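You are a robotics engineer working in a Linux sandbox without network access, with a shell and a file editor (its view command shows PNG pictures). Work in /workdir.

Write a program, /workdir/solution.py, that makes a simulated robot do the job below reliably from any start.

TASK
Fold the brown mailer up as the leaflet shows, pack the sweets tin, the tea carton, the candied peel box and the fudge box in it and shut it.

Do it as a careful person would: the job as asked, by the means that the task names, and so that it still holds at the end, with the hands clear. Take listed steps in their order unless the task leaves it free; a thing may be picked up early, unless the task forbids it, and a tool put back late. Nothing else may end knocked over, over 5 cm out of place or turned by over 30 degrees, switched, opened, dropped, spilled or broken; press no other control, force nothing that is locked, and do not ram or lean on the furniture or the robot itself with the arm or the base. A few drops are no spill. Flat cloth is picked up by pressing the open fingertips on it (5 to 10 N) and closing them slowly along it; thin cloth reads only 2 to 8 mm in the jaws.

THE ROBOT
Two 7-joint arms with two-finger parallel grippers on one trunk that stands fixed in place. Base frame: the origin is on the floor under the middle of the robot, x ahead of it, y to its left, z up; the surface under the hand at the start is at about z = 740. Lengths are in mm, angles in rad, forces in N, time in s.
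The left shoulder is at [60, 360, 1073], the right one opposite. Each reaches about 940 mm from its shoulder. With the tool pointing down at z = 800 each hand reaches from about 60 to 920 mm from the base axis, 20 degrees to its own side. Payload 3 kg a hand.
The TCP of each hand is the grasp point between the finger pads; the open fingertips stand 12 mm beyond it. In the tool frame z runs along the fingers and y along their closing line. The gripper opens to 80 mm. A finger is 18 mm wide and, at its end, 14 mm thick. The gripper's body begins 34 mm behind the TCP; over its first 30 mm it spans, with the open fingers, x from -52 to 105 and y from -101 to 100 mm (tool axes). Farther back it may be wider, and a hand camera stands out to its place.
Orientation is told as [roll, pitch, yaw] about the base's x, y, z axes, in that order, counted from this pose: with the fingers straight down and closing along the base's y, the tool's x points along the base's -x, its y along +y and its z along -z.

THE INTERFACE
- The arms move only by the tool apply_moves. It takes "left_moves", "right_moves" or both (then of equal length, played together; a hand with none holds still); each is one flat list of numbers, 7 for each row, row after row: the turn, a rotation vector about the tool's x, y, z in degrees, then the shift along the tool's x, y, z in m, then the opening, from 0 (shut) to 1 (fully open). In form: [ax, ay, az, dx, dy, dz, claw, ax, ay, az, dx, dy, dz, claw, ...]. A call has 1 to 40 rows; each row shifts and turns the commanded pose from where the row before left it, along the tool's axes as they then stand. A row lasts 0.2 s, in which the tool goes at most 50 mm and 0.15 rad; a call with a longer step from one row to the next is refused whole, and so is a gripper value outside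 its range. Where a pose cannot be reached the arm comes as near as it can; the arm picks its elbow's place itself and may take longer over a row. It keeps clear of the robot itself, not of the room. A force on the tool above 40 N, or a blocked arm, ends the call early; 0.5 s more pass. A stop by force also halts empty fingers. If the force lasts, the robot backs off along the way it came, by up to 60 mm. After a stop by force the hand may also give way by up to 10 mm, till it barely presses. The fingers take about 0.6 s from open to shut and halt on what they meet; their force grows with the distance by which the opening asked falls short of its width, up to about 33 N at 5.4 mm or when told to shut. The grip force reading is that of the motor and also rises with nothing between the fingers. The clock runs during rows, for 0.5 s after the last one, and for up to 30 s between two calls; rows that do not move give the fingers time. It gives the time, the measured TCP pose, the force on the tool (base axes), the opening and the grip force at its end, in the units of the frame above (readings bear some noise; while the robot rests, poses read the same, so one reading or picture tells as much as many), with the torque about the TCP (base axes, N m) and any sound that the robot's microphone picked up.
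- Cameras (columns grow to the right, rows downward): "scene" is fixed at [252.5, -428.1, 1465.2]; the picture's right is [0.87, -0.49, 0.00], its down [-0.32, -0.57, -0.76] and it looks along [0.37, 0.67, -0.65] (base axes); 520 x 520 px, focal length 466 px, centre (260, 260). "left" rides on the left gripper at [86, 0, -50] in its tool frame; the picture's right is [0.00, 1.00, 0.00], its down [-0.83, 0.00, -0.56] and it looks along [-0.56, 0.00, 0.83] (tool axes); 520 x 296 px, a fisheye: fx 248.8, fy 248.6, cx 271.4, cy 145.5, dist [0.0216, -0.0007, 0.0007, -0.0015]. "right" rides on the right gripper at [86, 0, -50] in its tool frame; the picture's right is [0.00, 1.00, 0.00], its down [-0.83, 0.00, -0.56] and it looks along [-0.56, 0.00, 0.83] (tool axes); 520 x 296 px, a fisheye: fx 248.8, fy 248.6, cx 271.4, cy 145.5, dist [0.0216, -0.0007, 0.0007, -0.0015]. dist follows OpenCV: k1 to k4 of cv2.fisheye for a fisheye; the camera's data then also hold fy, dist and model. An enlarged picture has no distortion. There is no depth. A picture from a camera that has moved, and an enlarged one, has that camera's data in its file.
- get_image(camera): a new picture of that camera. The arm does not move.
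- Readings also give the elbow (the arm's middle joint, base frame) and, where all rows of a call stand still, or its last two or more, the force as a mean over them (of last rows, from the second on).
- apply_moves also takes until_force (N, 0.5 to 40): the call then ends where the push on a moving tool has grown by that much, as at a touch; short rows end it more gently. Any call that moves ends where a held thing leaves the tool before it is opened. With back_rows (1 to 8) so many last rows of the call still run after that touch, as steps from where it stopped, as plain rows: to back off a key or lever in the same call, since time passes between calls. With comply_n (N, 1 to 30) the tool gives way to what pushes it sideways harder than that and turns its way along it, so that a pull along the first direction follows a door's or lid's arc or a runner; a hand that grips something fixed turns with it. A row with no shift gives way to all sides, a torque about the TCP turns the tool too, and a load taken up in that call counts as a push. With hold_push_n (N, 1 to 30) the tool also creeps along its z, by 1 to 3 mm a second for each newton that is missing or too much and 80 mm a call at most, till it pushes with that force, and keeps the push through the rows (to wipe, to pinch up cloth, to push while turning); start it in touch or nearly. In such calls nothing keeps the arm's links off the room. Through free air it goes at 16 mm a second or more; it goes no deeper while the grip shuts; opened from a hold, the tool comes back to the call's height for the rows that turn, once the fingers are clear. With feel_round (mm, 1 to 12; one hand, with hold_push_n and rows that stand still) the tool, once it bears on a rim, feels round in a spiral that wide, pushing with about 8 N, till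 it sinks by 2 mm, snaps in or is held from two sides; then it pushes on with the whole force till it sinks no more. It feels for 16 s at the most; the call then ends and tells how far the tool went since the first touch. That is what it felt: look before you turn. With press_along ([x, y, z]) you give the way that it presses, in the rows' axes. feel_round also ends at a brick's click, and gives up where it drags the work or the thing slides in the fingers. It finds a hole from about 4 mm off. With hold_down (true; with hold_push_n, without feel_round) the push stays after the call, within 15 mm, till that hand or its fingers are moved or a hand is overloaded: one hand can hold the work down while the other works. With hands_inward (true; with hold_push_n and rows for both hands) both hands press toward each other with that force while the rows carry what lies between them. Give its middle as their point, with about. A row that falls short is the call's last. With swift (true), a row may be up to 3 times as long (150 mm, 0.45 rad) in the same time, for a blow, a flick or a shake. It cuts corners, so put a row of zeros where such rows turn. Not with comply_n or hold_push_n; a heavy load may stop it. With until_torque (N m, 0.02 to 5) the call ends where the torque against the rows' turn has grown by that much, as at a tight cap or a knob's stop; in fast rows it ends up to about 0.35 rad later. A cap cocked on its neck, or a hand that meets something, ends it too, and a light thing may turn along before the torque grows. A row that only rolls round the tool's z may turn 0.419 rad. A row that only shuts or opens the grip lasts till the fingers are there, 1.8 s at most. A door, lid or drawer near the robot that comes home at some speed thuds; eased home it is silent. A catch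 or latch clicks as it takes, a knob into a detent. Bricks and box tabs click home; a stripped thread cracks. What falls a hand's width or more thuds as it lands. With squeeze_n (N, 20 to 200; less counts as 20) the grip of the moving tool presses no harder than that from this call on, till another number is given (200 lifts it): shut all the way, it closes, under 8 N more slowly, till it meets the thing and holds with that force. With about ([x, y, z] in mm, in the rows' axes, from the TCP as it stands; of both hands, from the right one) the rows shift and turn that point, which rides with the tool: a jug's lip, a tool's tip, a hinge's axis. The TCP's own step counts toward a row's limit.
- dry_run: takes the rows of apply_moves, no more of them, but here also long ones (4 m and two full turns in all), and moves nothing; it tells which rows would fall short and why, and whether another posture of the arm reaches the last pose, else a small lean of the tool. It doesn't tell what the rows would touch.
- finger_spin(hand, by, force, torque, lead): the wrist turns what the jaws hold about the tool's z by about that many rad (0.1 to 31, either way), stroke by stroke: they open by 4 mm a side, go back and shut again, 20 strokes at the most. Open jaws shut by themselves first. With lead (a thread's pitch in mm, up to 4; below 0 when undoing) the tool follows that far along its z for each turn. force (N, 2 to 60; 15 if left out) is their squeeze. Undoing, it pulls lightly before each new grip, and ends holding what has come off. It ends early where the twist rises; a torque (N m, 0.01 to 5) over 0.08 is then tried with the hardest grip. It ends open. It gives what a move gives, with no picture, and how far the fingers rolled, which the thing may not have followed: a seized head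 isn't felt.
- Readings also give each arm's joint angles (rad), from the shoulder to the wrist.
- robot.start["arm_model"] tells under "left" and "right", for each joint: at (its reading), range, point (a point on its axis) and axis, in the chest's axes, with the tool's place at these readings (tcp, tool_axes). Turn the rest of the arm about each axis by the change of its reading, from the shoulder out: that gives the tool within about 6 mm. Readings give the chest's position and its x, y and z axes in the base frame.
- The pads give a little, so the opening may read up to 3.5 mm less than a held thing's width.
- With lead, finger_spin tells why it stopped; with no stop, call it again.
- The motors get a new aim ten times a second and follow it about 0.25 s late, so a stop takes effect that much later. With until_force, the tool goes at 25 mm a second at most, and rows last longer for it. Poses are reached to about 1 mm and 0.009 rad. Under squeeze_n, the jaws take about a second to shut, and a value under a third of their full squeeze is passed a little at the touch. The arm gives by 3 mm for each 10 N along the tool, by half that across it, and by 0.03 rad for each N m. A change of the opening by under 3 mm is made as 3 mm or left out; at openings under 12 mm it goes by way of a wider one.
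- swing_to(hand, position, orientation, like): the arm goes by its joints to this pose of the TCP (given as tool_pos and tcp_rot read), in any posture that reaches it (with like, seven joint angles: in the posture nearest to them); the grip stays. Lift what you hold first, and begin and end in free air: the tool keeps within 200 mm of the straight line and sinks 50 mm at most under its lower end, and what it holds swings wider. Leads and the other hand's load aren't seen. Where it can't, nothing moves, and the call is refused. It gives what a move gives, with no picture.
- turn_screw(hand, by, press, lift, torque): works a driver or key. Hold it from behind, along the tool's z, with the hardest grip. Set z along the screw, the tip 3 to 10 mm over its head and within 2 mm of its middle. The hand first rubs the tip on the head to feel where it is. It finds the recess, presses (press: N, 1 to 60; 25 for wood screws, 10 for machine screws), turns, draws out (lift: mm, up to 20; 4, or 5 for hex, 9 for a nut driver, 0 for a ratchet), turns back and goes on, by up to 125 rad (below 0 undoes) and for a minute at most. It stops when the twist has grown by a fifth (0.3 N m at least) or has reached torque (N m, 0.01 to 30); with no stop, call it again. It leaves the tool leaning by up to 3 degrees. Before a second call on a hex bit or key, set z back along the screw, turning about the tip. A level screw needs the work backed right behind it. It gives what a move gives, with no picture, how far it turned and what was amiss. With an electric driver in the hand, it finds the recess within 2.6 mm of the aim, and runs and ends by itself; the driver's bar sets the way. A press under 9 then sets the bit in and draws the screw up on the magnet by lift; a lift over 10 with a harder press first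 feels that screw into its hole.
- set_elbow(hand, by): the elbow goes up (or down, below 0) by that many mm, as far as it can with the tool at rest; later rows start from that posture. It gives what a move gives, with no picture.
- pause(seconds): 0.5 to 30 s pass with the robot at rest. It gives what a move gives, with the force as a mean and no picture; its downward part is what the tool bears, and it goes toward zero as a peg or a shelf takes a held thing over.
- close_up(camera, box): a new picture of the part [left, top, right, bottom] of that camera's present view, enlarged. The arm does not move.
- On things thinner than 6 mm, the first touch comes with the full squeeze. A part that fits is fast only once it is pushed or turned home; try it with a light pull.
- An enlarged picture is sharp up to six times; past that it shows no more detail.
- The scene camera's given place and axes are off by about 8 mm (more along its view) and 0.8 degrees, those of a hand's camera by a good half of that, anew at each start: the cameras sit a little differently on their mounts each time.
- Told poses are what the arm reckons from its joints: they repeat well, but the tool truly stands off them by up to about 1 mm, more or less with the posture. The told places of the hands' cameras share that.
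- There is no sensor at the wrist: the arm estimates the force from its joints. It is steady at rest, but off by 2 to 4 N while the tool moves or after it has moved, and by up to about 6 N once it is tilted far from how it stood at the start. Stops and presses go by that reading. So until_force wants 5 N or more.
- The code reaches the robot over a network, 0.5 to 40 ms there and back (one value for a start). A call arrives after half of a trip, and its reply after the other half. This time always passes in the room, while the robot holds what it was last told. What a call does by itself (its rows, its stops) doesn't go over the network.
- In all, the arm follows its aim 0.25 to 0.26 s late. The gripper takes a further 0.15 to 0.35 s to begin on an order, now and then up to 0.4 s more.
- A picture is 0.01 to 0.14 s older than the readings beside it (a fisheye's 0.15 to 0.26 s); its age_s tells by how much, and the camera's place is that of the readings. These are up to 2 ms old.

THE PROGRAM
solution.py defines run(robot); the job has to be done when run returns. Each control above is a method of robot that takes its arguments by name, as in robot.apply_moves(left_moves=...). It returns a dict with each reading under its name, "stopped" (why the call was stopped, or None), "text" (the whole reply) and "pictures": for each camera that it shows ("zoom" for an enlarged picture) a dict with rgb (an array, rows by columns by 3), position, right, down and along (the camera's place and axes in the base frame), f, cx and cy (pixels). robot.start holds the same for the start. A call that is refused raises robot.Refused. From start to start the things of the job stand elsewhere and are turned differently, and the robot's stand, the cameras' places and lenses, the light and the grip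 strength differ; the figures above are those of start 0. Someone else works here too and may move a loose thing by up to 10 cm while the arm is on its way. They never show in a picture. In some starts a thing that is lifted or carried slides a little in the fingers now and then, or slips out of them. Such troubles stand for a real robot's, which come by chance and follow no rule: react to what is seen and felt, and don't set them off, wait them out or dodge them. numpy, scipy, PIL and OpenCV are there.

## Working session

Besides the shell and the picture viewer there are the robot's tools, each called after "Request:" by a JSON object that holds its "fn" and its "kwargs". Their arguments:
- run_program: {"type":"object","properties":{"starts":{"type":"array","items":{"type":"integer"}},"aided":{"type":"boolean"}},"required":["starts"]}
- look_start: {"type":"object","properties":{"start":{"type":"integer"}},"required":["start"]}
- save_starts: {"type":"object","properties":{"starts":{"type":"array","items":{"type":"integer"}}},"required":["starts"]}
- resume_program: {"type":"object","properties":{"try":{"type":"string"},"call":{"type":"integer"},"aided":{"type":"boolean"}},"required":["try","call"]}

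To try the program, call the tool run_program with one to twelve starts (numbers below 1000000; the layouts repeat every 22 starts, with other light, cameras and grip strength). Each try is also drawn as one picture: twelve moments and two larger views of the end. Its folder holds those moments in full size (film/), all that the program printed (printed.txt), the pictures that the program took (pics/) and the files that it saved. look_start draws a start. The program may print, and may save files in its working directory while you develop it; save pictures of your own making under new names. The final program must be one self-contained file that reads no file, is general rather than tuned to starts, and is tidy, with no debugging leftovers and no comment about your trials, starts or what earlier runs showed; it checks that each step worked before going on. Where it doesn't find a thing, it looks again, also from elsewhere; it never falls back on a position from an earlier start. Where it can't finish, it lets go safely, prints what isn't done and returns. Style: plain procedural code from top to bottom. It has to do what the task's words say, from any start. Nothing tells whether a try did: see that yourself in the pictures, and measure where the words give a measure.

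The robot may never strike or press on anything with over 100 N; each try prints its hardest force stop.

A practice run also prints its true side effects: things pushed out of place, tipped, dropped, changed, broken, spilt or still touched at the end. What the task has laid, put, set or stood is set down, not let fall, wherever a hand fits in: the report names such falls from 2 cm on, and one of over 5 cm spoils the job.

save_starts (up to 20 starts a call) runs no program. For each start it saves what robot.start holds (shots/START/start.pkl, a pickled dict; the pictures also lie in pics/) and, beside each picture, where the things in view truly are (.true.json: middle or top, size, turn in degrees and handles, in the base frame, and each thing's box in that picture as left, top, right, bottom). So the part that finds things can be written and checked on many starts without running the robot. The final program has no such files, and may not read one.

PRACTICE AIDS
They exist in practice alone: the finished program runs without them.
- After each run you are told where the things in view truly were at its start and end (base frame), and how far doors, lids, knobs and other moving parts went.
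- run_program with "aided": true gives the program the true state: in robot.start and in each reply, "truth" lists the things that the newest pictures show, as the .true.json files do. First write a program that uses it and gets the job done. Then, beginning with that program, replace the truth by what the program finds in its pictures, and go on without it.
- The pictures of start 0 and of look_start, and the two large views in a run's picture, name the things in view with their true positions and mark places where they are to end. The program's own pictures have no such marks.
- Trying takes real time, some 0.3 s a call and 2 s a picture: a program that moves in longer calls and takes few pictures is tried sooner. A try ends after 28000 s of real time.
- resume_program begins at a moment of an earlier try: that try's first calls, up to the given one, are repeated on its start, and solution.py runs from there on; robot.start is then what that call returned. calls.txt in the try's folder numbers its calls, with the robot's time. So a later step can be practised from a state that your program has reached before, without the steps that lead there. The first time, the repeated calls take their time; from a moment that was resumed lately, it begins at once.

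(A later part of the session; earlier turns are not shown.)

Request:
{"fn": "run_program", "kwargs": {"starts": [1,7,13,11], "aided": true}}

```text
start 1: the program ran to its end; ended at 139 s after 95 calls; force stops 1, the hardest at 47 N; side effects: none; picture: runs/073_start1/film.png
truly, at the start (base frame, mm): brown mailer middle [434.0, 127.0, 741.0], turned -100.0 degrees; sweets tin middle [633.0, 286.0, 750.0], turned -161.0 degrees; brown mailer inside top [438.0, 126.0, 743.0], turned -100.0 degrees; tea carton middle [424.0, 451.0, 750.0], turned 10.0 degrees; candied peel box middle [514.0, 452.0, 749.0], turned -110.0 degrees; fudge box middle [674.0, 453.0, 750.0], turned 148.0 degrees; brown mailer right back ear middle [502.0, -4.0, 741.0], turned to 0.0 degrees (shut 90.0, open 0.0); brown mailer back wall middle [524.0, 111.0, 741.0], turned to -0.0 degrees (shut 90.0, open 0.0); brown mailer right outer wall middle [412.0, 4.0, 741.0], turned to -0.0 degrees (shut 90.0, open 0.0); brown mailer right wall top middle [406.0, -31.0, 741.0], turned to 0.0 degrees (shut 90.0, open 0.0); brown mailer right lid wing middle [593.0, -9.0, 741.0], turned to 0.0 degrees (shut 90.0, open 0.0); brown mailer lid middle [611.0, 95.0, 741.0], turned to -0.0 degrees (shut 90.0, open 0.0); brown mailer right inner wall middle [400.0, -65.0, 741.0], turned to 0.0 degrees (shut 90.0, open 0.0); brown mailer right front ear middle [326.0, 28.0, 741.0], turned to -0.0 degrees (shut 90.0, open 0.0); brown mailer front wall middle [346.0, 143.0, 741.0], turned to 0.0 degrees (shut 90.0, open 0.0); brown mailer left back ear middle [543.0, 225.0, 741.0], turned to 0.0 degrees (shut 90.0, open 0.0)
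truly, at the end (base frame, mm): brown mailer middle [564.0, 86.0, 742.0], turned -88.0 degrees; sweets tin middle [655.0, 284.0, 750.0], turned -171.0 degrees; brown mailer inside top [568.0, 86.0, 743.0], turned -88.0 degrees; tea carton middle [424.0, 451.0, 750.0], turned 10.0 degrees; candied peel box middle [514.0, 452.0, 749.0], turned -110.0 degrees; fudge box middle [674.0, 453.0, 750.0], turned 148.0 degrees; brown mailer left inner wall middle [558.0, 280.0, 742.0], turned to -0.0 degrees (shut 90.0, open 0.0); brown mailer right inner wall middle [570.0, -108.0, 742.0], turned to -0.0 degrees (shut 90.0, open 0.0); brown mailer left wall top middle [559.0, 246.0, 742.0], turned to -0.0 degrees (shut 90.0, open 0.0); brown mailer right wall top middle [569.0, -74.0, 742.0], turned to -0.0 degrees (shut 90.0, open 0.0); brown mailer left front ear middle [483.0, 200.0, 766.0], turned to -8.8 degrees (shut 90.0, open 0.0); brown mailer right front ear middle [490.0, -32.0, 766.0], turned to -8.8 degrees (shut 90.0, open 0.0); holder side middle [467.0, -235.0, 766.0], turned -90.0 degrees; brown mailer left outer wall middle [560.0, 211.0, 742.0], turned to 0.0 degrees (shut 90.0, open 0.0); brown mailer right outer wall middle [568.0, -39.0, 742.0], turned to 0.0 degrees (shut 90.0, open 0.0); napkin middle [673.0, -208.0, 757.0], its own corners [[685.0, -227.0, 740.0], [714.0, -303.0, 768.0], [567.0, -308.0, 741.0], [607.0, -143.0, 744.0]], 32% lying open
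truly, parts that move: brown mailer right back ear turns from 90 (shut) to 0 (open) degrees: 0 at the start, 0 to 0.2 on the way, 0.2 at the end; brown mailer back wall turns from 90 (shut) to 0 (open) degrees: -0 at the start, -0.6 to 0.1 on the way, -0.3 at the end; brown mailer right outer wall turns from 90 (shut) to 0 (open) degrees: -0 at the start, -0 to 0.2 on the way, 0 at the end; brown mailer right wall top turns from 90 (shut) to 0 (open) degrees: 0 at the start, 0 to 0 on the way, -0 at the end; brown mailer right lid wing turns from 90 (shut) to 0 (open) degrees: 0 at the start, -0.1 to 0 on the way, -0 at the end; brown mailer lid turns from 90 (shut) to 0 (open) degrees: -0 at the start, -0 to 0.1 on the way, 0.1 at the end; brown mailer right inner wall turns from 90 (shut) to 0 (open) degrees: 0 at the start, 0 to 0 on the way, -0 at the end; brown mailer right front ear turns from 90 (shut) to 0 (open) degrees: -0 at the start, -20.5 to -0 on the way, -8.8 at the end
[11 t=12] survey (434.0,127.0,-100.0)  tilt 0 clicks 0
   shove {'left': ('notch', -1, 1), 'right': ('notch', 1, 1)} 3 3 0.0
[28 t=37] raising the front wall (412.0,111.0,-92.0)  tilt 0 clicks 0
   NOTE 38 apply_moves ['stopped in row 24 (right hand): the force on the tool passed its limit at 47 N (the readings are from after the stop); the commanded pose is now the m']
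While raising the front wall: stopped in row 24 (right hand): the force on the tool passed its limit at 47 N (the readings are from after the stop).
[49 t=76] raising the front wall (465.0,92.0,-83.0) rfe=-9 fw=79 lfe=-9 tilt 0 clicks 0
While raising the back wall: the left fingers stand 0.0 mm apart.
[65 t=99] raising the back wall (502.0,86.0,-86.0) rfe=-9 fw=61 lfe=-9 tilt 0 clicks 0
While raising the back wall: the left fingers stand 0.0 mm apart.
[80 t=120] raising the back wall (533.0,80.0,-88.0) rfe=-9 fw=61 lfe=-9 tilt 0 clicks 0
While raising the back wall: the right fingers stand 0.0 mm apart.
[95 t=139] raising the back wall (564.0,86.0,-88.0) rfe=-9 fw=61 lfe=-9 tilt 0 clicks 0
GAVE UP raising the back wall did not work
real 275 cpu 17 clock 139.3 began 00:58:04

start 7: the program ran to its end; ended at 31 s after 21 calls; force stops 1, the hardest at 40 N; side effects: none; picture: runs/073_start7/film.png
truly, at the start (base frame, mm): brown mailer middle [670.0, 107.0, 741.0], turned 20.0 degrees; sweets tin middle [487.0, 434.0, 750.0], turned 136.0 degrees; brown mailer inside top [668.0, 111.0, 743.0], turned 20.0 degrees; tea carton middle [794.0, 498.0, 750.0], turned 18.0 degrees; candied peel box middle [626.0, 461.0, 749.0], turned -33.0 degrees; fudge box middle [758.0, 399.0, 750.0], turned -88.0 degrees; brown mailer left inner wall middle [487.0, 40.0, 741.0], turned to 0.0 degrees (shut 90.0, open 0.0); brown mailer tuck flap middle [578.0, 355.0, 741.0], turned to -0.0 degrees (shut 90.0, open 0.0); brown mailer left wall top middle [520.0, 52.0, 741.0], turned to 0.0 degrees (shut 90.0, open 0.0); brown mailer left lid wing middle [508.0, 239.0, 741.0], turned to 0.0 degrees (shut 90.0, open 0.0); brown mailer left outer wall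 middle [552.0, 64.0, 741.0], turned to -0.0 degrees (shut 90.0, open 0.0); brown mailer left front ear middle [592.0, -17.0, 741.0], turned to -0.0 degrees (shut 90.0, open 0.0); brown mailer left back ear middle [530.0, 150.0, 741.0], turned to 0.0 degrees (shut 90.0, open 0.0); brown mailer lid middle [607.0, 275.0, 741.0], turned to -0.0 degrees (shut 90.0, open 0.0); brown mailer front wall middle [701.0, 23.0, 741.0], turned to 0.0 degrees (shut 90.0, open 0.0); holder side middle [475.0, -235.0, 766.0], turned -90.0 degrees
truly, at the end (base frame, mm): brown mailer middle [665.0, 111.0, 742.0], turned 19.0 degrees; sweets tin middle [487.0, 434.0, 750.0], turned 136.0 degrees; brown mailer inside top [664.0, 114.0, 743.0], turned 19.0 degrees; tea carton middle [794.0, 498.0, 750.0], turned 18.0 degrees; candied peel box middle [626.0, 461.0, 749.0], turned -33.0 degrees; fudge box middle [758.0, 399.0, 750.0], turned -88.0 degrees; brown mailer left front ear middle [584.0, -11.0, 742.0], turned to 0.0 degrees (shut 90.0, open 0.0); brown mailer right back ear middle [746.0, 233.0, 742.0], turned to 0.0 degrees (shut 90.0, open 0.0); brown mailer right lid wing middle [706.0, 315.0, 742.0], turned to 0.0 degrees (shut 90.0, open 0.0); brown mailer left wall top middle [514.0, 59.0, 742.0], turned to 0.1 degrees (shut 90.0, open 0.0); brown mailer left outer wall middle [547.0, 70.0, 742.0], turned to 0.0 degrees (shut 90.0, open 0.0); brown mailer left inner wall middle [481.0, 48.0, 742.0], turned to 0.0 degrees (shut 90.0, open 0.0); brown mailer back wall middle [636.0, 196.0, 742.0], turned to -0.0 degrees (shut 90.0, open 0.0); brown mailer lid middle [607.0, 280.0, 742.0], turned to 0.0 degrees (shut 90.0, open 0.0); brown mailer right outer wall middle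 [783.0, 151.0, 742.0], turned to -0.0 degrees (shut 90.0, open 0.0); brown mailer right wall top middle [816.0, 162.0, 741.0], turned to 0.0 degrees (shut 90.0, open 0.0)
truly, parts that move: brown mailer left inner wall turns from 90 (shut) to 0 (open) degrees: 0 at the start, 0 to 0 on the way, 0 at the end; brown mailer tuck flap turns from 90 (shut) to 0 (open) degrees: -0 at the start, -0 to -0 on the way, -0 at the end; brown mailer left wall top turns from 90 (shut) to 0 (open) degrees: 0 at the start, 0 to 0.1 on the way, 0.1 at the end; brown mailer left lid wing turns from 90 (shut) to 0 (open) degrees: 0 at the start, 0 to 0 on the way, 0 at the end; brown mailer left outer wall turns from 90 (shut) to 0 (open) degrees: -0 at the start, -0 to -0 on the way, 0 at the end; brown mailer left front ear turns from 90 (shut) to 0 (open) degrees: -0 at the start, -0 to -0 on the way, 0 at the end; brown mailer left back ear turns from 90 (shut) to 0 (open) degrees: 0 at the start, 0 to 0 on the way, 0 at the end; brown mailer lid turns from 90 (shut) to 0 (open) degrees: -0 at the start, -0 to -0 on the way, 0 at the end
[11 t=12] survey (670.0,107.0,20.0)  tilt 0 clicks 0
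   shove {'left': ('notch', 1, 1), 'right': ('front', -1, 1)} 6 21 6.3
   NOTE 17 apply_moves ['stopped in row 6 (right hand): the force on the tool passed its limit at 40 N (the readings are from after the stop); the commanded pose is now the me']
While raising the front wall: stopped in row 6 (right hand): the force on the tool passed its limit at 40 N (the readings are from after the stop).
GAVE UP the right hand has no clear way to its next place
real 53 cpu 5 clock 31.4 began 00:58:04

start 13: the program ran to its end; ended at 305 s after 174 calls; force stops 2, the hardest at 46 N; side effects: linen napkin was pushed out of place; picture: runs/073_start13/film.png
truly, at the start (base frame, mm): brown mailer middle [443.0, 171.0, 741.0], turned -153.0 degrees; sweets tin middle [317.0, 517.0, 750.0], turned -66.0 degrees; brown mailer inside top [445.0, 168.0, 743.0], turned -153.0 degrees; tea carton middle [555.0, 521.0, 750.0], turned 147.0 degrees; candied peel box middle [560.0, 403.0, 749.0], turned 128.0 degrees; fudge box middle [401.0, 422.0, 750.0], turned -80.0 degrees; brown mailer back wall middle [484.0, 90.0, 742.0], turned to 0.3 degrees (shut 90.0, open 0.0); brown mailer lid middle [524.0, 11.0, 743.0], turned to 1.0 degrees (shut 90.0, open 0.0); brown mailer left back ear middle [587.0, 144.0, 742.0], turned to 0.0 degrees (shut 90.0, open 0.0); brown mailer left lid wing middle [618.0, 58.0, 743.0], turned to -0.0 degrees (shut 90.0, open 0.0); brown mailer left outer wall middle [554.0, 228.0, 742.0], turned to 0.3 degrees (shut 90.0, open 0.0); brown mailer tuck flap middle [563.0, -65.0, 745.0], turned to 0.2 degrees (shut 90.0, open 0.0); brown mailer right lid wing middle [430.0, -37.0, 743.0], turned to -0.0 degrees (shut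 90.0, open 0.0); brown mailer right back ear middle [380.0, 39.0, 742.0], turned to -0.0 degrees (shut 90.0, open 0.0); brown mailer left wall top middle [585.0, 244.0, 742.0], turned to 0.0 degrees (shut 90.0, open 0.0); brown mailer right outer wall middle [331.0, 115.0, 742.0], turned to 0.4 degrees (shut 90.0, open 0.0)
truly, at the end (base frame, mm): brown mailer middle [349.0, 105.0, 743.0], turned -104.0 degrees; sweets tin middle [317.0, 517.0, 750.0], turned -66.0 degrees; brown mailer inside top [353.0, 104.0, 744.0], turned -104.0 degrees; tea carton middle [555.0, 521.0, 750.0], turned 147.0 degrees; candied peel box middle [560.0, 403.0, 749.0], turned 128.0 degrees; fudge box middle [396.0, 462.0, 750.0], turned -100.0 degrees; brown mailer right front ear middle [254.0, 9.0, 774.0], turned to -13.5 degrees (shut 90.0, open 0.0); brown mailer left front ear middle [309.0, 233.0, 774.0], turned to -13.6 degrees (shut 90.0, open 0.0); brown mailer left inner wall middle [395.0, 293.0, 744.0], turned to -0.0 degrees (shut 90.0, open 0.0); brown mailer right wall top middle [311.0, -51.0, 743.0], turned to -0.2 degrees (shut 90.0, open 0.0); brown mailer right inner wall middle [302.0, -84.0, 743.0], turned to 0.1 degrees (shut 90.0, open 0.0); brown mailer right outer wall middle [319.0, -17.0, 743.0], turned to 0.0 degrees (shut 90.0, open 0.0); brown mailer left wall top middle [387.0, 260.0, 743.0], turned to 0.1 degrees (shut 90.0, open 0.0); brown mailer left outer wall middle [379.0, 226.0, 743.0], turned to 0.3 degrees (shut 90.0, open 0.0); holder side middle [303.0, -195.0, 766.0], turned -112.0 degrees; brown mailer front wall middle [288.0, 120.0, 775.0], turned to 80.6 degrees (shut 90.0, open 0.0)
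truly, parts that move: brown mailer back wall turns from 90 (shut) to 0 (open) degrees: 0.3 at the start, -0 to 137.5 on the way, 14.4 at the end; brown mailer lid turns from 90 (shut) to 0 (open) degrees: 1 at the start, -0.6 to 19.8 on the way, 3.3 at the end; brown mailer left back ear turns from 90 (shut) to 0 (open) degrees: 0 at the start, -4.4 to 4.1 on the way, 1.3 at the end; brown mailer left lid wing turns from 90 (shut) to 0 (open) degrees: -0 at the start, -1.6 to 9.1 on the way, 1.4 at the end; brown mailer left outer wall turns from 90 (shut) to 0 (open) degrees: 0.3 at the start, 0 to 4.3 on the way, 0.3 at the end; brown mailer tuck flap turns from 90 (shut) to 0 (open) degrees: 0.2 at the start, 0.2 to 3.9 on the way, 1.4 at the end; brown mailer right lid wing turns from 90 (shut) to 0 (open) degrees: -0 at the start, -0.9 to -0 on the way, -0 at the end; brown mailer right back ear turns from 90 (shut) to 0 (open) degrees: -0 at the start, -4.4 to 0.2 on the way, 0.2 at the end
[11 t=12] survey (443.0,171.0,-153.0)  tilt 0 clicks 0
   shove {'left': ('notch', -1, 1), 'right': ('notch', 1, 1)} 15 15 2.6
   shove {'left': ('notch', -1, -1), 'right': ('notch', 1, 1)} 15 15 1.6
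[29 t=53] raising the front wall (325.0,205.0,-97.0)  tilt 0 clicks 0
   shove {'left': ('notch', -1, 1), 'right': ('notch', 1, 1)} 3 3 0.0
   NOTE 36 apply_moves ['stopped in row 6 (right hand): the force on the tool passed its limit at 40 N (the readings are from after the stop); the commanded pose is now the me']
While raising the front wall: stopped in row 6 (right hand): the force on the tool passed its limit at 40 N (the readings are from after the stop).
[48 t=83] raising the front wall (326.0,203.0,-97.0)  tilt 0 clicks 0
   shove {'left': ('notch', -1, 1), 'right': ('notch', 1, 1)} 3 3 0.0
[66 t=108] raising the front wall (313.0,192.0,-92.0)  tilt 0 clicks 0
   NOTE 77 apply_moves ['stopped in row 24 (right hand): the force on the tool passed its limit at 46 N (the readings are from after the stop); the commanded pose is now the m']
While raising the front wall: stopped in row 24 (right hand): the force on the tool passed its limit at 46 N (the readings are from after the stop).
[88 t=151] raising the front wall (340.0,195.0,-91.0) fw=80 lfe=-14 rfe=-14 tilt 0 clicks 0
[101 t=171] raising the back wall (340.0,135.0,-107.0) fw=80 lfe=-14 rfe=-14 tilt 0 clicks 0
[135 t=244] raising the back wall (337.0,137.0,-106.0) bw=138 fw=80 lfe=-14 rfe=-13 tilt 0 clicks 0
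While raising the back wall: the right fingers stand 9.9 mm apart.
[154 t=274] raising the back wall (317.0,109.0,-101.0) bw=33 l=6 fw=80 lfe=-13 rfe=-12 tilt 0 clicks 0
While raising the back wall: the right fingers stand 0.0 mm apart.
[174 t=305] raising the back wall (349.0,105.0,-104.0) bw=14 l=3 fw=81 lfe=-14 rfe=-14 tilt 1 clicks 0
GAVE UP raising the back wall did not work
real 833 cpu 21 clock 304.6 began 00:58:06

start 11: the program ran to its end; ended at 151 s after 104 calls; force stops 3, the hardest at 46 N; side effects: none; picture: runs/073_start11/film.png
truly, at the start (base frame, mm): brown mailer middle [373.0, 152.0, 741.0], turned -101.0 degrees; sweets tin middle [634.0, 483.0, 750.0], turned -75.0 degrees; brown mailer inside top [377.0, 152.0, 743.0], turned -101.0 degrees; tea carton middle [682.0, 384.0, 750.0], turned -118.0 degrees; candied peel box middle [470.0, 471.0, 749.0], turned 93.0 degrees; fudge box middle [543.0, 373.0, 750.0], turned 20.0 degrees; brown mailer right back ear middle [439.0, 21.0, 741.0], turned to 0.0 degrees (shut 90.0, open 0.0); brown mailer right lid wing middle [530.0, 15.0, 741.0], turned to 0.0 degrees (shut 90.0, open 0.0); brown mailer back wall middle [462.0, 135.0, 741.0], turned to -0.0 degrees (shut 90.0, open 0.0); brown mailer lid middle [550.0, 118.0, 741.0], turned to -0.0 degrees (shut 90.0, open 0.0); brown mailer right outer wall middle [350.0, 30.0, 741.0], turned to -0.0 degrees (shut 90.0, open 0.0); brown mailer right wall top middle [343.0, -5.0, 741.0], turned to 0.0 degrees (shut 90.0, open 0.0); brown mailer tuck flap middle [633.0, 102.0, 741.0], turned to -0.0 degrees (shut 90.0, open 0.0); brown mailer right inner wall middle [337.0, -38.0, 741.0], turned to 0.0 degrees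 (shut 90.0, open 0.0); brown mailer left lid wing middle [570.0, 222.0, 741.0], turned to 0.0 degrees (shut 90.0, open 0.0); brown mailer left back ear middle [483.0, 250.0, 741.0], turned to 0.0 degrees (shut 90.0, open 0.0)
truly, at the end (base frame, mm): brown mailer middle [399.0, 111.0, 742.0], turned -83.0 degrees; sweets tin middle [634.0, 483.0, 750.0], turned -75.0 degrees; brown mailer inside top [403.0, 111.0, 743.0], turned -83.0 degrees; tea carton middle [682.0, 384.0, 750.0], turned -118.0 degrees; candied peel box middle [470.0, 471.0, 749.0], turned 93.0 degrees; fudge box middle [543.0, 373.0, 750.0], turned 20.0 degrees; brown mailer right inner wall middle [422.0, -82.0, 742.0], turned to 0.0 degrees (shut 90.0, open 0.0); brown mailer left inner wall middle [377.0, 304.0, 742.0], turned to 0.0 degrees (shut 90.0, open 0.0); brown mailer right wall top middle [418.0, -48.0, 742.0], turned to 0.0 degrees (shut 90.0, open 0.0); brown mailer left wall top middle [381.0, 270.0, 742.0], turned to 0.0 degrees (shut 90.0, open 0.0); holder side middle [417.0, -235.0, 766.0], turned -90.0 degrees; brown mailer right outer wall middle [414.0, -13.0, 742.0], turned to 0.0 degrees (shut 90.0, open 0.0); brown mailer left outer wall middle [385.0, 235.0, 742.0], turned to -0.0 degrees (shut 90.0, open 0.0); brown mailer right front ear middle [336.0, -13.0, 766.0], turned to -9.5 degrees (shut 90.0, open 0.0); brown mailer left front ear middle [310.0, 217.0, 766.0], turned to -9.4 degrees (shut 90.0, open 0.0); holder side middle [371.0, -235.0, 766.0], turned -90.0 degrees
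truly, parts that move: brown mailer right back ear turns from 90 (shut) to 0 (open) degrees: 0 at the start, 0 to 0.3 on the way, 0.3 at the end; brown mailer right lid wing turns from 90 (shut) to 0 (open) degrees: 0 at the start, -0.1 to 0.1 on the way, 0.1 at the end; brown mailer back wall turns from 90 (shut) to 0 (open) degrees: -0 at the start, -0.1 to -0 on the way, -0 at the end; brown mailer lid turns from 90 (shut) to 0 (open) degrees: -0 at the start, -0 to 0.2 on the way, 0 at the end; brown mailer right outer wall turns from 90 (shut) to 0 (open) degrees: -0 at the start, -0 to 0.3 on the way, 0 at the end; brown mailer right wall top turns from 90 (shut) to 0 (open) degrees: 0 at the start, 0 to 0 on the way, 0 at the end; brown mailer tuck flap turns from 90 (shut) to 0 (open) degrees: -0 at the start, -0 to 0.1 on the way, 0.1 at the end; brown mailer right inner wall turns from 90 (shut) to 0 (open) degrees: 0 at the start, 0 to 0 on the way, 0 at the end
[13 t=14] survey (373.0,152.0,-101.0)  tilt 0 clicks 0
   shove {'left': ('notch', -1, 1), 'right': ('notch', 1, 1)} 3 3 0.0
[30 t=40] raising the front wall (357.0,133.0,-92.0)  tilt 0 clicks 0
   NOTE 40 apply_moves ['stopped in row 24 (right hand): the force on the tool passed its limit at 46 N (the readings are from after the stop); the commanded pose is now the m']
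While raising the front wall: stopped in row 24 (right hand): the force on the tool passed its limit at 46 N (the readings are from after the stop).
[51 t=81] raising the front wall (402.0,112.0,-83.0) rfe=-9 lfe=-14 fw=81 tilt 0 clicks 0
   NOTE 58 apply_moves ['stopped in row 1 (left hand): the force on the tool passed its limit at 40 N (the readings are from after the stop); the commanded pose is now the mea']
While raising the back wall: stopped in row 1 (left hand): the force on the tool passed its limit at 40 N (the readings are from after the stop).
[69 t=104] raising the back wall (396.0,110.0,-84.0) rfe=-9 lfe=-9 fw=63 tilt 0 clicks 0
   NOTE 75 apply_moves ['stopped in row 3 (right hand): the force on the tool passed its limit at 40 N (the readings are from after the stop); the commanded pose is now the me']
While raising the back wall: stopped in row 3 (right hand): the force on the tool passed its limit at 40 N (the readings are from after the stop).
[86 t=127] raising the back wall (398.0,111.0,-84.0) rfe=-9 lfe=-9 fw=63 tilt 0 clicks 0
While raising the back wall: the right fingers stand 0.0 mm apart.
[104 t=150] raising the back wall (399.0,111.0,-83.0) rfe=-10 lfe=-9 fw=63 tilt 0 clicks 0
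GAVE UP raising the back wall did not work
real 296 cpu 12 clock 150.5 began 00:58:05
```

```bash
cd /workdir; cat > dev/lg.py <<'E'
import sys,numpy as np
from numpy import array
np.set_printoptions(precision=0,suppress=True,linewidth=200)
run,a,b=sys.argv[1],int(sys.argv[2]),int(sys.argv[3])
for l in open(f'/workdir/runs/{run}/log.txt'):
    n,name,r=l.split(' ',2)
    if a<=int(n)<=b and name not in('get_image','close_up'):
        r=eval(r,{'array':array,'np':np})
        print(n,name[:5],r['clock'],' | '.join(f"{h[0]} {r[h+'_tool_pos'][0]:.1f} {r[h+'_tool_pos'][1]:.1f} {r[h+'_tool_pos'][2]-740:.1f} F{array(r[h+'_force'])} o{r[h+'_opening']:.1f}" for h in('left','right')),(r['stopped'] or '')[:30],r.get('heard') or '')
E
python3 dev/lg.py 073_start7 12 21; echo; python3 dev/lg.py 073_start13 14 38; echo; python3 dev/lg.py 073_start1 14 43
```

```text
12 swing 17.4 l 739.3 281.1 61.0 F[-1. -0.  0.] o80.0 | r 639.5 -38.2 241.9 F[-0.  0. -1.] o80.0  
13 apply 19.1 l 739.2 281.0 61.6 F[-0. -1.  0.] o0.0 | r 639.4 -38.1 242.0 F[ 0.  0. -1.] o80.0  
14 swing 21.9 l 739.2 281.0 61.7 F[-0. -1.  0.] o0.0 | r 545.0 -31.1 61.9 F[ 1. -0. -1.] o80.0  
15 apply 23.4 l 739.2 281.0 61.6 F[-0. -1.  0.] o0.0 | r 545.0 -31.1 61.9 F[ 1.  0. -1.] o0.0  
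16 apply 24.5 l 737.8 279.9 20.7 F[-1.  0.  1.] o0.0 | r 545.8 -29.4 20.0 F[1. 0. 0.] o0.0  
17 apply 26.1 l 733.7 276.2 15.5 F[-1.  0.  2.] o0.0 | r 548.4 -22.2 12.9 F[ 1. -0. -0.] o9.9 stopped in row 6 (right hand): 
18 apply 27.4 l 733.7 276.2 15.6 F[-0.  0.  0.] o24.0 | r 548.3 -21.9 12.9 F[-0.  0.  0.] o0.2  
19 apply 28.7 l 733.1 276.6 74.8 F[-1.  0. -1.] o24.0 | r 548.3 -22.2 12.9 F[-0. -0. -0.] o0.0  
20 apply 30.0 l 733.3 276.5 74.8 F[-1. -0. -1.] o24.0 | r 548.3 -22.2 12.9 F[ 0.  0. -1.] o24.0  
21 apply 31.4 l 733.3 276.6 74.8 F[-1. -0. -1.] o24.0 | r 548.3 -22.5 72.4 F[ 0. -0.  0.] o24.0  

14 swing 23.9 l 617.1 102.5 62.1 F[ 0.  1. -1.] o0.0 | r 395.7 -10.3 61.4 F[-1. -1.  0.] o80.0  
15 apply 25.6 l 617.1 102.5 62.1 F[ 0.  1. -0.] o0.0 | r 395.7 -10.3 61.4 F[-1. -1.  0.] o0.0  
16 apply 26.8 l 616.1 102.5 19.9 F[-0.  0. -1.] o0.0 | r 397.0 -9.4 19.7 F[-1. -1. -0.] o0.0  
17 apply 28.5 l 603.9 101.3 15.2 F[4. 2. 4.] o0.0 | r 405.8 1.0 15.0 F[-4. -4.  8.] o0.0  
18 apply 35.1 l 446.9 296.8 15.2 F[ 2. -4.  8.] o0.0 | r 447.0 78.1 14.6 F[-0. -5.  7.] o0.0  
19 apply 36.2 l 448.6 304.3 22.1 F[ 0.  1. -2.] o0.0 | r 449.1 71.9 21.3 F[ 1.  0. -1.] o0.0  
20 apply 37.1 l 449.1 304.3 82.0 F[ 0.  0. -2.] o0.0 | r 449.2 71.5 81.7 F[ 1. -1. -1.] o0.0  
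21 swing 39.8 l 448.9 304.0 82.0 F[-0.  0. -1.] o0.0 | r 254.5 52.1 202.1 F[1. 1. 1.] o0.0  
22 apply 41.3 l 449.0 304.2 82.0 F[-0.  0. -1.] o0.0 | r 254.1 52.2 201.8 F[-0.  1. -1.] o79.8  
23 apply 43.1 l 448.6 304.8 241.6 F[ 0.  0. -1.] o0.0 | r 254.1 52.3 201.7 F[ 2. -0. -0.] o79.8  
24 swing 49.9 l 649.9 253.8 362.3 F[ 0.  1. -0.] o0.0 | r 254.0 52.2 201.8 F[-0. -0. -1.] o79.8  
25 apply 52.2 l 649.2 254.0 202.2 F[0. 1. 0.] o79.8 | r 253.8 52.1 201.8 F[-0.  1.  0.] o79.8  
26 pause 53.3 l 649.3 254.0 202.1 F[ 2.  1. -0.] o79.8 | r 254.1 52.1 201.8 F[-1.  0.  0.] o79.8  
30 apply 55.6 l 649.3 254.2 361.6 F[ 1.  0. -2.] o79.8 | r 254.2 52.3 201.7 F[-1.  0.  0.] o79.8  
31 swing 57.8 l 478.9 311.5 301.8 F[ 1. -0.  1.] o79.8 | r 253.8 52.3 201.8 F[-1.  1.  0.] o79.8  
32 apply 60.5 l 478.8 311.7 61.8 F[0. 0. 1.] o0.0 | r 253.9 52.1 201.8 F[-1. -1.  1.] o79.8  
33 swing 63.3 l 479.1 311.8 61.9 F[ 0.  0. -0.] o0.0 | r 448.4 64.6 62.0 F[-0.  0. -1.] o79.8  
34 apply 65.3 l 479.1 311.8 61.9 F[ 0.  0. -0.] o0.0 | r 448.4 64.5 61.9 F[-1. -0. -1.] o0.0  
35 apply 66.4 l 477.9 309.5 20.1 F[1. 1. 1.] o0.0 | r 448.7 66.4 20.5 F[1. 0. 0.] o0.0  
36 apply 68.0 l 476.8 306.9 15.3 F[-1.  0. -0.] o0.0 | r 448.3 70.7 14.9 F[-0. -1.  0.] o0.0 stopped in row 6 (right hand): 
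37 apply 69.3 l 476.7 306.8 15.3 F[-1. -0.  0.] o24.1 | r 448.6 70.6 14.8 F[-0. -0.  1.] o0.0  
38 apply 70.7 l 476.9 307.0 75.3 F[-1. -0. -1.] o24.0 | r 448.6 70.6 14.8 F[-0. -1.  1.] o0.0  

14 swing 20.7 l 594.0 225.3 61.9 F[ 1. -1.  0.] o0.0 | r 550.3 -19.1 62.4 F[-2. -1. -1.] o80.0  
15 apply 22.3 l 594.0 225.1 61.8 F[ 1. -1.  0.] o0.0 | r 550.3 -19.4 62.2 F[-2. -1. -2.] o0.0  
16 apply 23.4 l 592.4 223.6 20.5 F[-1.  2.  0.] o0.0 | r 549.9 -17.9 20.6 F[-1. -2. -1.] o0.0  
17 apply 25.1 l 587.3 213.4 15.5 F[1. 7. 8.] o0.0 | r 549.3 -6.5 16.3 F[  1. -10.   9.] o0.0  
18 apply 26.9 l 544.0 213.3 15.3 F[4. 2. 6.] o0.0 | r 544.9 -5.5 16.1 F[ 3. -3.  6.] o0.0  
19 apply 28.0 l 545.1 220.0 21.8 F[ 0. -1.  0.] o0.0 | r 544.7 -12.6 21.8 F[ 1. -2. -1.] o0.0  
20 apply 29.1 l 544.5 219.9 82.4 F[ 0. -1.  1.] o0.0 | r 544.9 -12.1 82.3 F[-2. -2.  1.] o0.0  
21 swing 30.8 l 492.4 342.2 201.9 F[ 0. -2.  0.] o0.0 | r 545.0 -11.7 81.9 F[-1. -3.  1.] o0.0  
22 apply 32.5 l 492.5 342.2 201.9 F[ 0. -1.  0.] o79.7 | r 545.1 -12.1 82.0 F[-2. -2.  1.] o0.0  
23 swing 34.5 l 492.5 342.0 201.8 F[ 1. -1.  2.] o79.7 | r 415.2 -95.3 202.1 F[-0. -2. -1.] o0.0  
24 apply 36.2 l 492.5 342.2 201.9 F[ 1. -1.  2.] o79.7 | r 415.3 -95.0 201.7 F[-0. -2. -1.] o80.0  
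25 pause 37.3 l 492.5 342.2 201.9 F[ 1. -1.  2.] o79.7 | r 415.3 -95.1 201.8 F[-0. -2. -1.] o80.0  
29 swing 40.0 l 437.5 134.9 96.4 F[2. 2. 3.] o79.7 | r 415.3 -95.1 201.8 F[-0. -2. -0.] o80.0  
30 apply 41.2 l 437.8 135.6 22.2 F[-0.  1.  4.] o79.7 | r 415.1 -95.1 201.9 F[-2. -1. -2.] o80.0  
31 apply 42.5 l 436.8 135.1 17.7 F[-3.  4. 20.] o79.7 | r 415.0 -95.1 201.9 F[-1. -1. -2.] o80.0  
32 swing 46.4 l 436.8 135.0 17.7 F[-2.  3. 20.] o79.7 | r 269.7 77.9 167.3 F[-1. -2. -1.] o80.0  
33 apply 48.3 l 436.8 135.0 17.7 F[-3.  3. 21.] o79.7 | r 269.1 77.7 87.1 F[ 0. -1. -1.] o0.0  
34 apply 49.4 l 436.8 135.0 17.7 F[-2.  3. 20.] o79.7 | r 271.4 77.4 13.8 F[-1. -2. -0.] o0.0  
35 apply 51.0 l 436.9 135.0 17.7 F[-2.  3. 20.] o79.7 | r 275.7 77.6 -2.7 F[-0. -2. -1.] o0.0  
36 apply 54.3 l 438.2 134.9 17.5 F[ 1.  1. 18.] o79.7 | r 285.0 77.1 12.5 F[-4. -3. -5.] o0.0  
37 apply 56.6 l 438.7 134.9 17.5 F[ 3.  1. 19.] o79.7 | r 298.2 76.3 38.4 F[-7. -4.  1.] o0.0  
38 apply 62.0 l 439.8 135.4 18.0 F[-0.  3.  4.] o79.7 | r 381.4 76.2 36.6 F[-1. -2.  4.] o8.6 stopped in row 24 (right hand) 
39 apply 63.0 l 439.7 135.4 17.8 F[-1.  2.  6.] o79.7 | r 380.9 76.3 36.2 F[-2. -3.  4.] o0.3  
40 apply 64.3 l 463.4 134.5 72.2 F[-0.  0.  1.] o79.7 | r 381.2 76.1 35.8 F[-1. -2.  3.] o0.3  
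41 apply 66.1 l 463.3 134.6 72.0 F[0. 0. 2.] o79.7 | r 380.8 76.9 36.9 F[-1. -1.  1.] o24.0  
42 apply 67.4 l 463.4 134.7 71.9 F[0. 0. 2.] o79.7 | r 349.5 75.8 84.3 F[-0. -1. -2.] o24.0  
43 swing 69.8 l 439.3 333.0 202.4 F[ 0. -1. -0.] o79.7 | r 349.6 76.0 84.4 F[-0. -2. -2.] o24.0  
```

```bash
cd /workdir; python3 dev/lg.py 073_start1 49 60; echo; python3 dev/lg.py 073_start11 51 60; echo;  python3 dev/lg.py 073_start13 88 135
```

```text
50 swing 82.5 l 396.4 165.6 117.6 F[ 0. -0.  0.] o79.7 | r 424.4 -111.6 201.4 F[-1. -1.  0.] o80.0  
51 apply 83.8 l 396.3 165.6 117.6 F[ 0. -0.  0.] o49.6 | r 424.4 -111.6 201.4 F[-1. -1. -0.] o80.0  
52 apply 85.0 l 400.0 143.5 57.5 F[-0. -0.  3.] o49.6 | r 424.4 -111.5 201.4 F[-2. -0. -1.] o80.0  
53 apply 86.5 l 399.7 143.8 57.4 F[ 1. -1.  1.] o0.0 | r 424.4 -111.6 201.4 F[-2. -1. -1.] o80.0  
54 apply 87.8 l 399.8 143.8 57.5 F[ 2. -1.  0.] o24.0 | r 424.4 -111.6 201.4 F[-2. -1. -0.] o80.0  
55 apply 89.2 l 396.0 164.1 112.9 F[ 1. -1.  0.] o24.0 | r 424.4 -111.7 201.3 F[-2. -2. -1.] o80.0  
56 apply 90.1 l 396.2 164.0 112.9 F[ 1. -1. -0.] o24.0 | r 424.4 -111.5 201.4 F[-2. -1. -1.] o80.0  
57 apply 91.4 l 396.2 163.9 112.9 F[ 1. -1. -0.] o24.0 | r 424.0 -122.2 261.0 F[ 1. -2. -2.] o80.0  
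58 apply 92.6 l 396.2 163.8 193.6 F[ 2. -2. -0.] o24.0 | r 423.8 -122.1 260.8 F[ 0. -3. -2.] o80.0  
59 swing 94.6 l 458.1 315.0 201.9 F[ 1. -0. -1.] o24.0 | r 423.8 -122.1 260.9 F[-1. -2. -1.] o80.0  
60 apply 96.4 l 458.2 314.9 201.7 F[ 0. -1. -0.] o80.0 | r 423.8 -122.2 260.9 F[-1. -3. -1.] o80.0  

52 swing 85.0 l 531.3 187.1 97.0 F[ 2. -0.  0.] o79.9 | r 369.2 -89.9 201.8 F[-1. -2. -1.] o79.9  
53 apply 86.1 l 531.2 186.9 21.7 F[ 3.  1. -1.] o79.9 | r 369.0 -89.8 201.8 F[ 1. -2. -3.] o79.9  
54 apply 87.4 l 529.6 186.5 17.1 F[ 1.  0. 12.] o79.5 | r 368.9 -89.8 201.9 F[ 1. -2. -2.] o79.9  
55 swing 89.3 l 529.6 186.5 17.1 F[ 0.  0. 14.] o79.9 | r 353.2 23.5 118.3 F[-0. -0. -0.] o79.9  
56 apply 90.6 l 529.6 186.5 17.1 F[ 1.  1. 12.] o79.9 | r 353.2 23.8 118.2 F[-1.  0. -1.] o50.2  
57 apply 91.8 l 531.2 188.1 17.4 F[ 5.  2. 12.] o78.9 | r 346.8 44.7 59.2 F[-11.  -6.  14.] o52.8  
58 apply 92.7 l 531.0 188.4 17.7 F[2. 1. 1.] o79.9 | r 347.3 45.3 59.1 F[ 1. -0.  1.] o0.0 stopped in row 1 (left hand):  
59 apply 93.6 l 531.0 188.4 17.7 F[2. 1. 1.] o79.9 | r 347.3 45.3 59.1 F[1. 0. 1.] o0.0  
60 apply 95.0 l 528.8 206.9 73.6 F[ 2.  0. -1.] o79.9 | r 347.4 45.2 59.2 F[-0. -2.  1.] o0.0  

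89 swing 158.0 l 399.7 424.6 201.9 F[ 1.  2. -0.] o79.6 | r 280.0 114.8 118.3 F[-2.  0.  0.] o80.0  
90 apply 159.3 l 399.8 424.4 201.8 F[ 1.  2. -0.] o79.6 | r 279.9 114.8 118.3 F[-2.  1.  0.] o49.9  
91 apply 160.5 l 399.7 424.5 201.9 F[0. 2. 0.] o79.6 | r 279.7 136.8 56.5 F[-0.  0.  0.] o49.9  
92 apply 162.0 l 399.7 424.5 201.9 F[ 0.  2. -0.] o79.6 | r 280.1 136.5 56.8 F[-1.  1.  1.] o2.9  
93 apply 163.8 l 399.7 424.5 201.8 F[ 0.  2. -0.] o79.6 | r 266.8 95.4 56.9 F[-1.  0.  2.] o2.9  
94 apply 165.7 l 399.9 424.3 201.6 F[ 2.  1. -0.] o79.6 | r 259.7 74.1 116.9 F[-1.  0. -2.] o44.5  
95 swing 167.5 l 399.9 424.0 201.8 F[ 1.  0. -1.] o79.6 | r 356.0 -28.1 202.7 F[-1.  0. -0.] o44.5  
96 apply 168.8 l 399.7 424.3 201.8 F[ 1.  0. -1.] o79.6 | r 356.1 -27.8 201.2 F[-0. -0. -1.] o79.5  
97 swing 169.9 l 422.7 427.6 201.9 F[-0.  2. -0.] o79.6 | r 356.2 -28.1 201.2 F[ 0. -1. -1.] o79.5  
98 pause 171.0 l 422.5 427.9 201.8 F[0. 2. 0.] o79.6 | r 356.0 -27.6 201.2 F[-1. -0. -1.] o79.5  
102 swing 174.1 l 488.1 150.5 97.1 F[1. 3. 0.] o79.6 | r 356.0 -27.8 201.3 F[-1.  0. -1.] o79.5  
103 apply 175.3 l 487.7 151.3 22.3 F[1. 2. 1.] o79.6 | r 355.8 -27.7 201.3 F[-0. -0. -1.] o79.5  
104 apply 176.6 l 487.4 151.3 16.9 F[-1.  3. 15.] o79.5 | r 355.8 -27.7 201.4 F[-0.  0. -1.] o79.5  
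105 swing 178.8 l 487.4 151.3 16.9 F[-0.  2. 13.] o79.5 | r 259.4 74.5 117.9 F[-1. -0. -0.] o79.5  
106 apply 180.2 l 487.5 151.3 16.9 F[-1.  3. 14.] o79.5 | r 259.3 74.4 118.0 F[-1. -0. -0.] o49.5  
107 apply 181.3 l 487.5 151.3 16.9 F[-2.  3. 18.] o79.5 | r 266.4 96.1 56.8 F[0. 1. 1.] o49.5  
108 apply 183.1 l 487.5 151.3 16.9 F[-0.  3. 14.] o79.5 | r 266.2 95.8 56.8 F[-0.  1. -1.] o2.9  
109 apply 186.0 l 487.8 151.3 17.1 F[-0.  2. 15.] o79.5 | r 353.9 69.0 142.3 F[-4.  2. -3.] o2.9  
110 pause 189.5 l 487.8 151.3 17.1 F[ 0.  2. 14.] o79.5 | r 354.2 68.9 142.3 F[-4.  1. -2.] o2.9  
111 apply 192.7 l 487.8 151.5 17.0 F[-0.  3. 14.] o79.5 | r 266.4 95.6 57.3 F[-2. -1.  2.] o2.9  
112 apply 194.8 l 487.8 151.6 17.0 F[ 0.  3. 13.] o79.6 | r 259.2 74.7 117.5 F[-1. -1.  1.] o45.1  
113 apply 196.1 l 487.8 151.7 17.0 F[ 0.  3. 12.] o79.6 | r 259.9 74.5 197.9 F[-2.  0.  0.] o45.1  
114 swing 197.4 l 487.8 151.7 17.0 F[-0.  2. 13.] o79.6 | r 281.2 -56.9 94.9 F[-0.  0. -0.] o45.1  
115 apply 198.7 l 487.8 151.7 17.0 F[ 0.  1. 13.] o79.6 | r 281.5 -56.1 95.1 F[-1.  0. -0.] o80.0  
116 apply 199.9 l 487.8 151.7 17.0 F[-0.  1. 13.] o79.6 | r 281.1 -56.0 20.5 F[ 0. -0.  0.] o80.0  
117 apply 201.2 l 487.8 151.7 17.0 F[ 0.  1. 12.] o79.6 | r 281.3 -56.1 15.0 F[-3. -3. 16.] o79.8  
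118 apply 203.5 l 473.2 161.4 126.6 F[ 1.  1. -1.] o79.6 | r 281.3 -56.1 15.0 F[-3. -3. 17.] o79.8  
119 swing 207.8 l 634.7 76.3 121.4 F[ 0.  1. -0.] o79.6 | r 281.4 -56.0 15.0 F[-3. -2. 16.] o79.8  
120 apply 209.6 l 634.3 76.2 121.8 F[ 0.  1. -0.] o0.0 | r 281.4 -56.0 15.0 F[-3. -3. 16.] o79.8  
121 apply 210.9 l 646.3 72.6 16.7 F[-0.  1.  1.] o0.0 | r 281.4 -56.0 15.0 F[-4. -3. 17.] o79.8  
122 apply 217.3 l 473.6 125.5 219.5 F[ 2. -0. -1.] o0.0 | r 281.2 -55.7 15.0 F[-4. -2. 16.] o79.8  
123 apply 221.2 l 360.3 160.4 68.3 F[0. 1. 1.] o0.0 | r 281.3 -55.6 15.0 F[-4. -2. 16.] o79.6  
124 apply 222.2 l 356.2 161.4 65.4 F[ 4. -0.  3.] o0.0 | r 281.3 -55.6 15.0 F[-4. -2. 16.] o79.8  
125 pause 226.7 l 355.4 161.7 64.6 F[ 4. -0.  2.] o0.0 | r 281.3 -55.7 15.0 F[-4. -2. 16.] o79.8  
126 apply 230.0 l 481.8 123.3 221.2 F[-0.  1. -0.] o0.0 | r 281.4 -55.4 15.0 F[-4. -1. 16.] o79.6  
127 apply 231.2 l 481.6 123.1 301.3 F[ 0.  1. -1.] o0.0 | r 281.4 -55.4 15.0 F[-4. -2. 15.] o79.6  
128 apply 232.3 l 481.5 123.4 301.3 F[ 0.  1. -1.] o0.0 | r 281.3 -56.3 94.4 F[ 1. -0. -0.] o80.0  
129 swing 236.7 l 424.2 341.5 201.3 F[2. 0. 1.] o0.0 | r 281.6 -56.5 94.7 F[-0.  1.  0.] o80.0  
130 apply 238.4 l 424.3 341.4 201.3 F[2. 1. 1.] o80.0 | r 281.6 -56.6 94.7 F[-0.  0.  0.] o80.0  
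131 swing 242.7 l 424.4 341.4 201.3 F[1. 1. 0.] o80.0 | r 294.4 -83.2 201.7 F[-1. -0. -1.] o80.0  
132 pause 243.8 l 424.3 341.4 201.3 F[1. 1. 0.] o80.0 | r 294.4 -83.2 201.6 F[-2. -0. -0.] o80.0  
```

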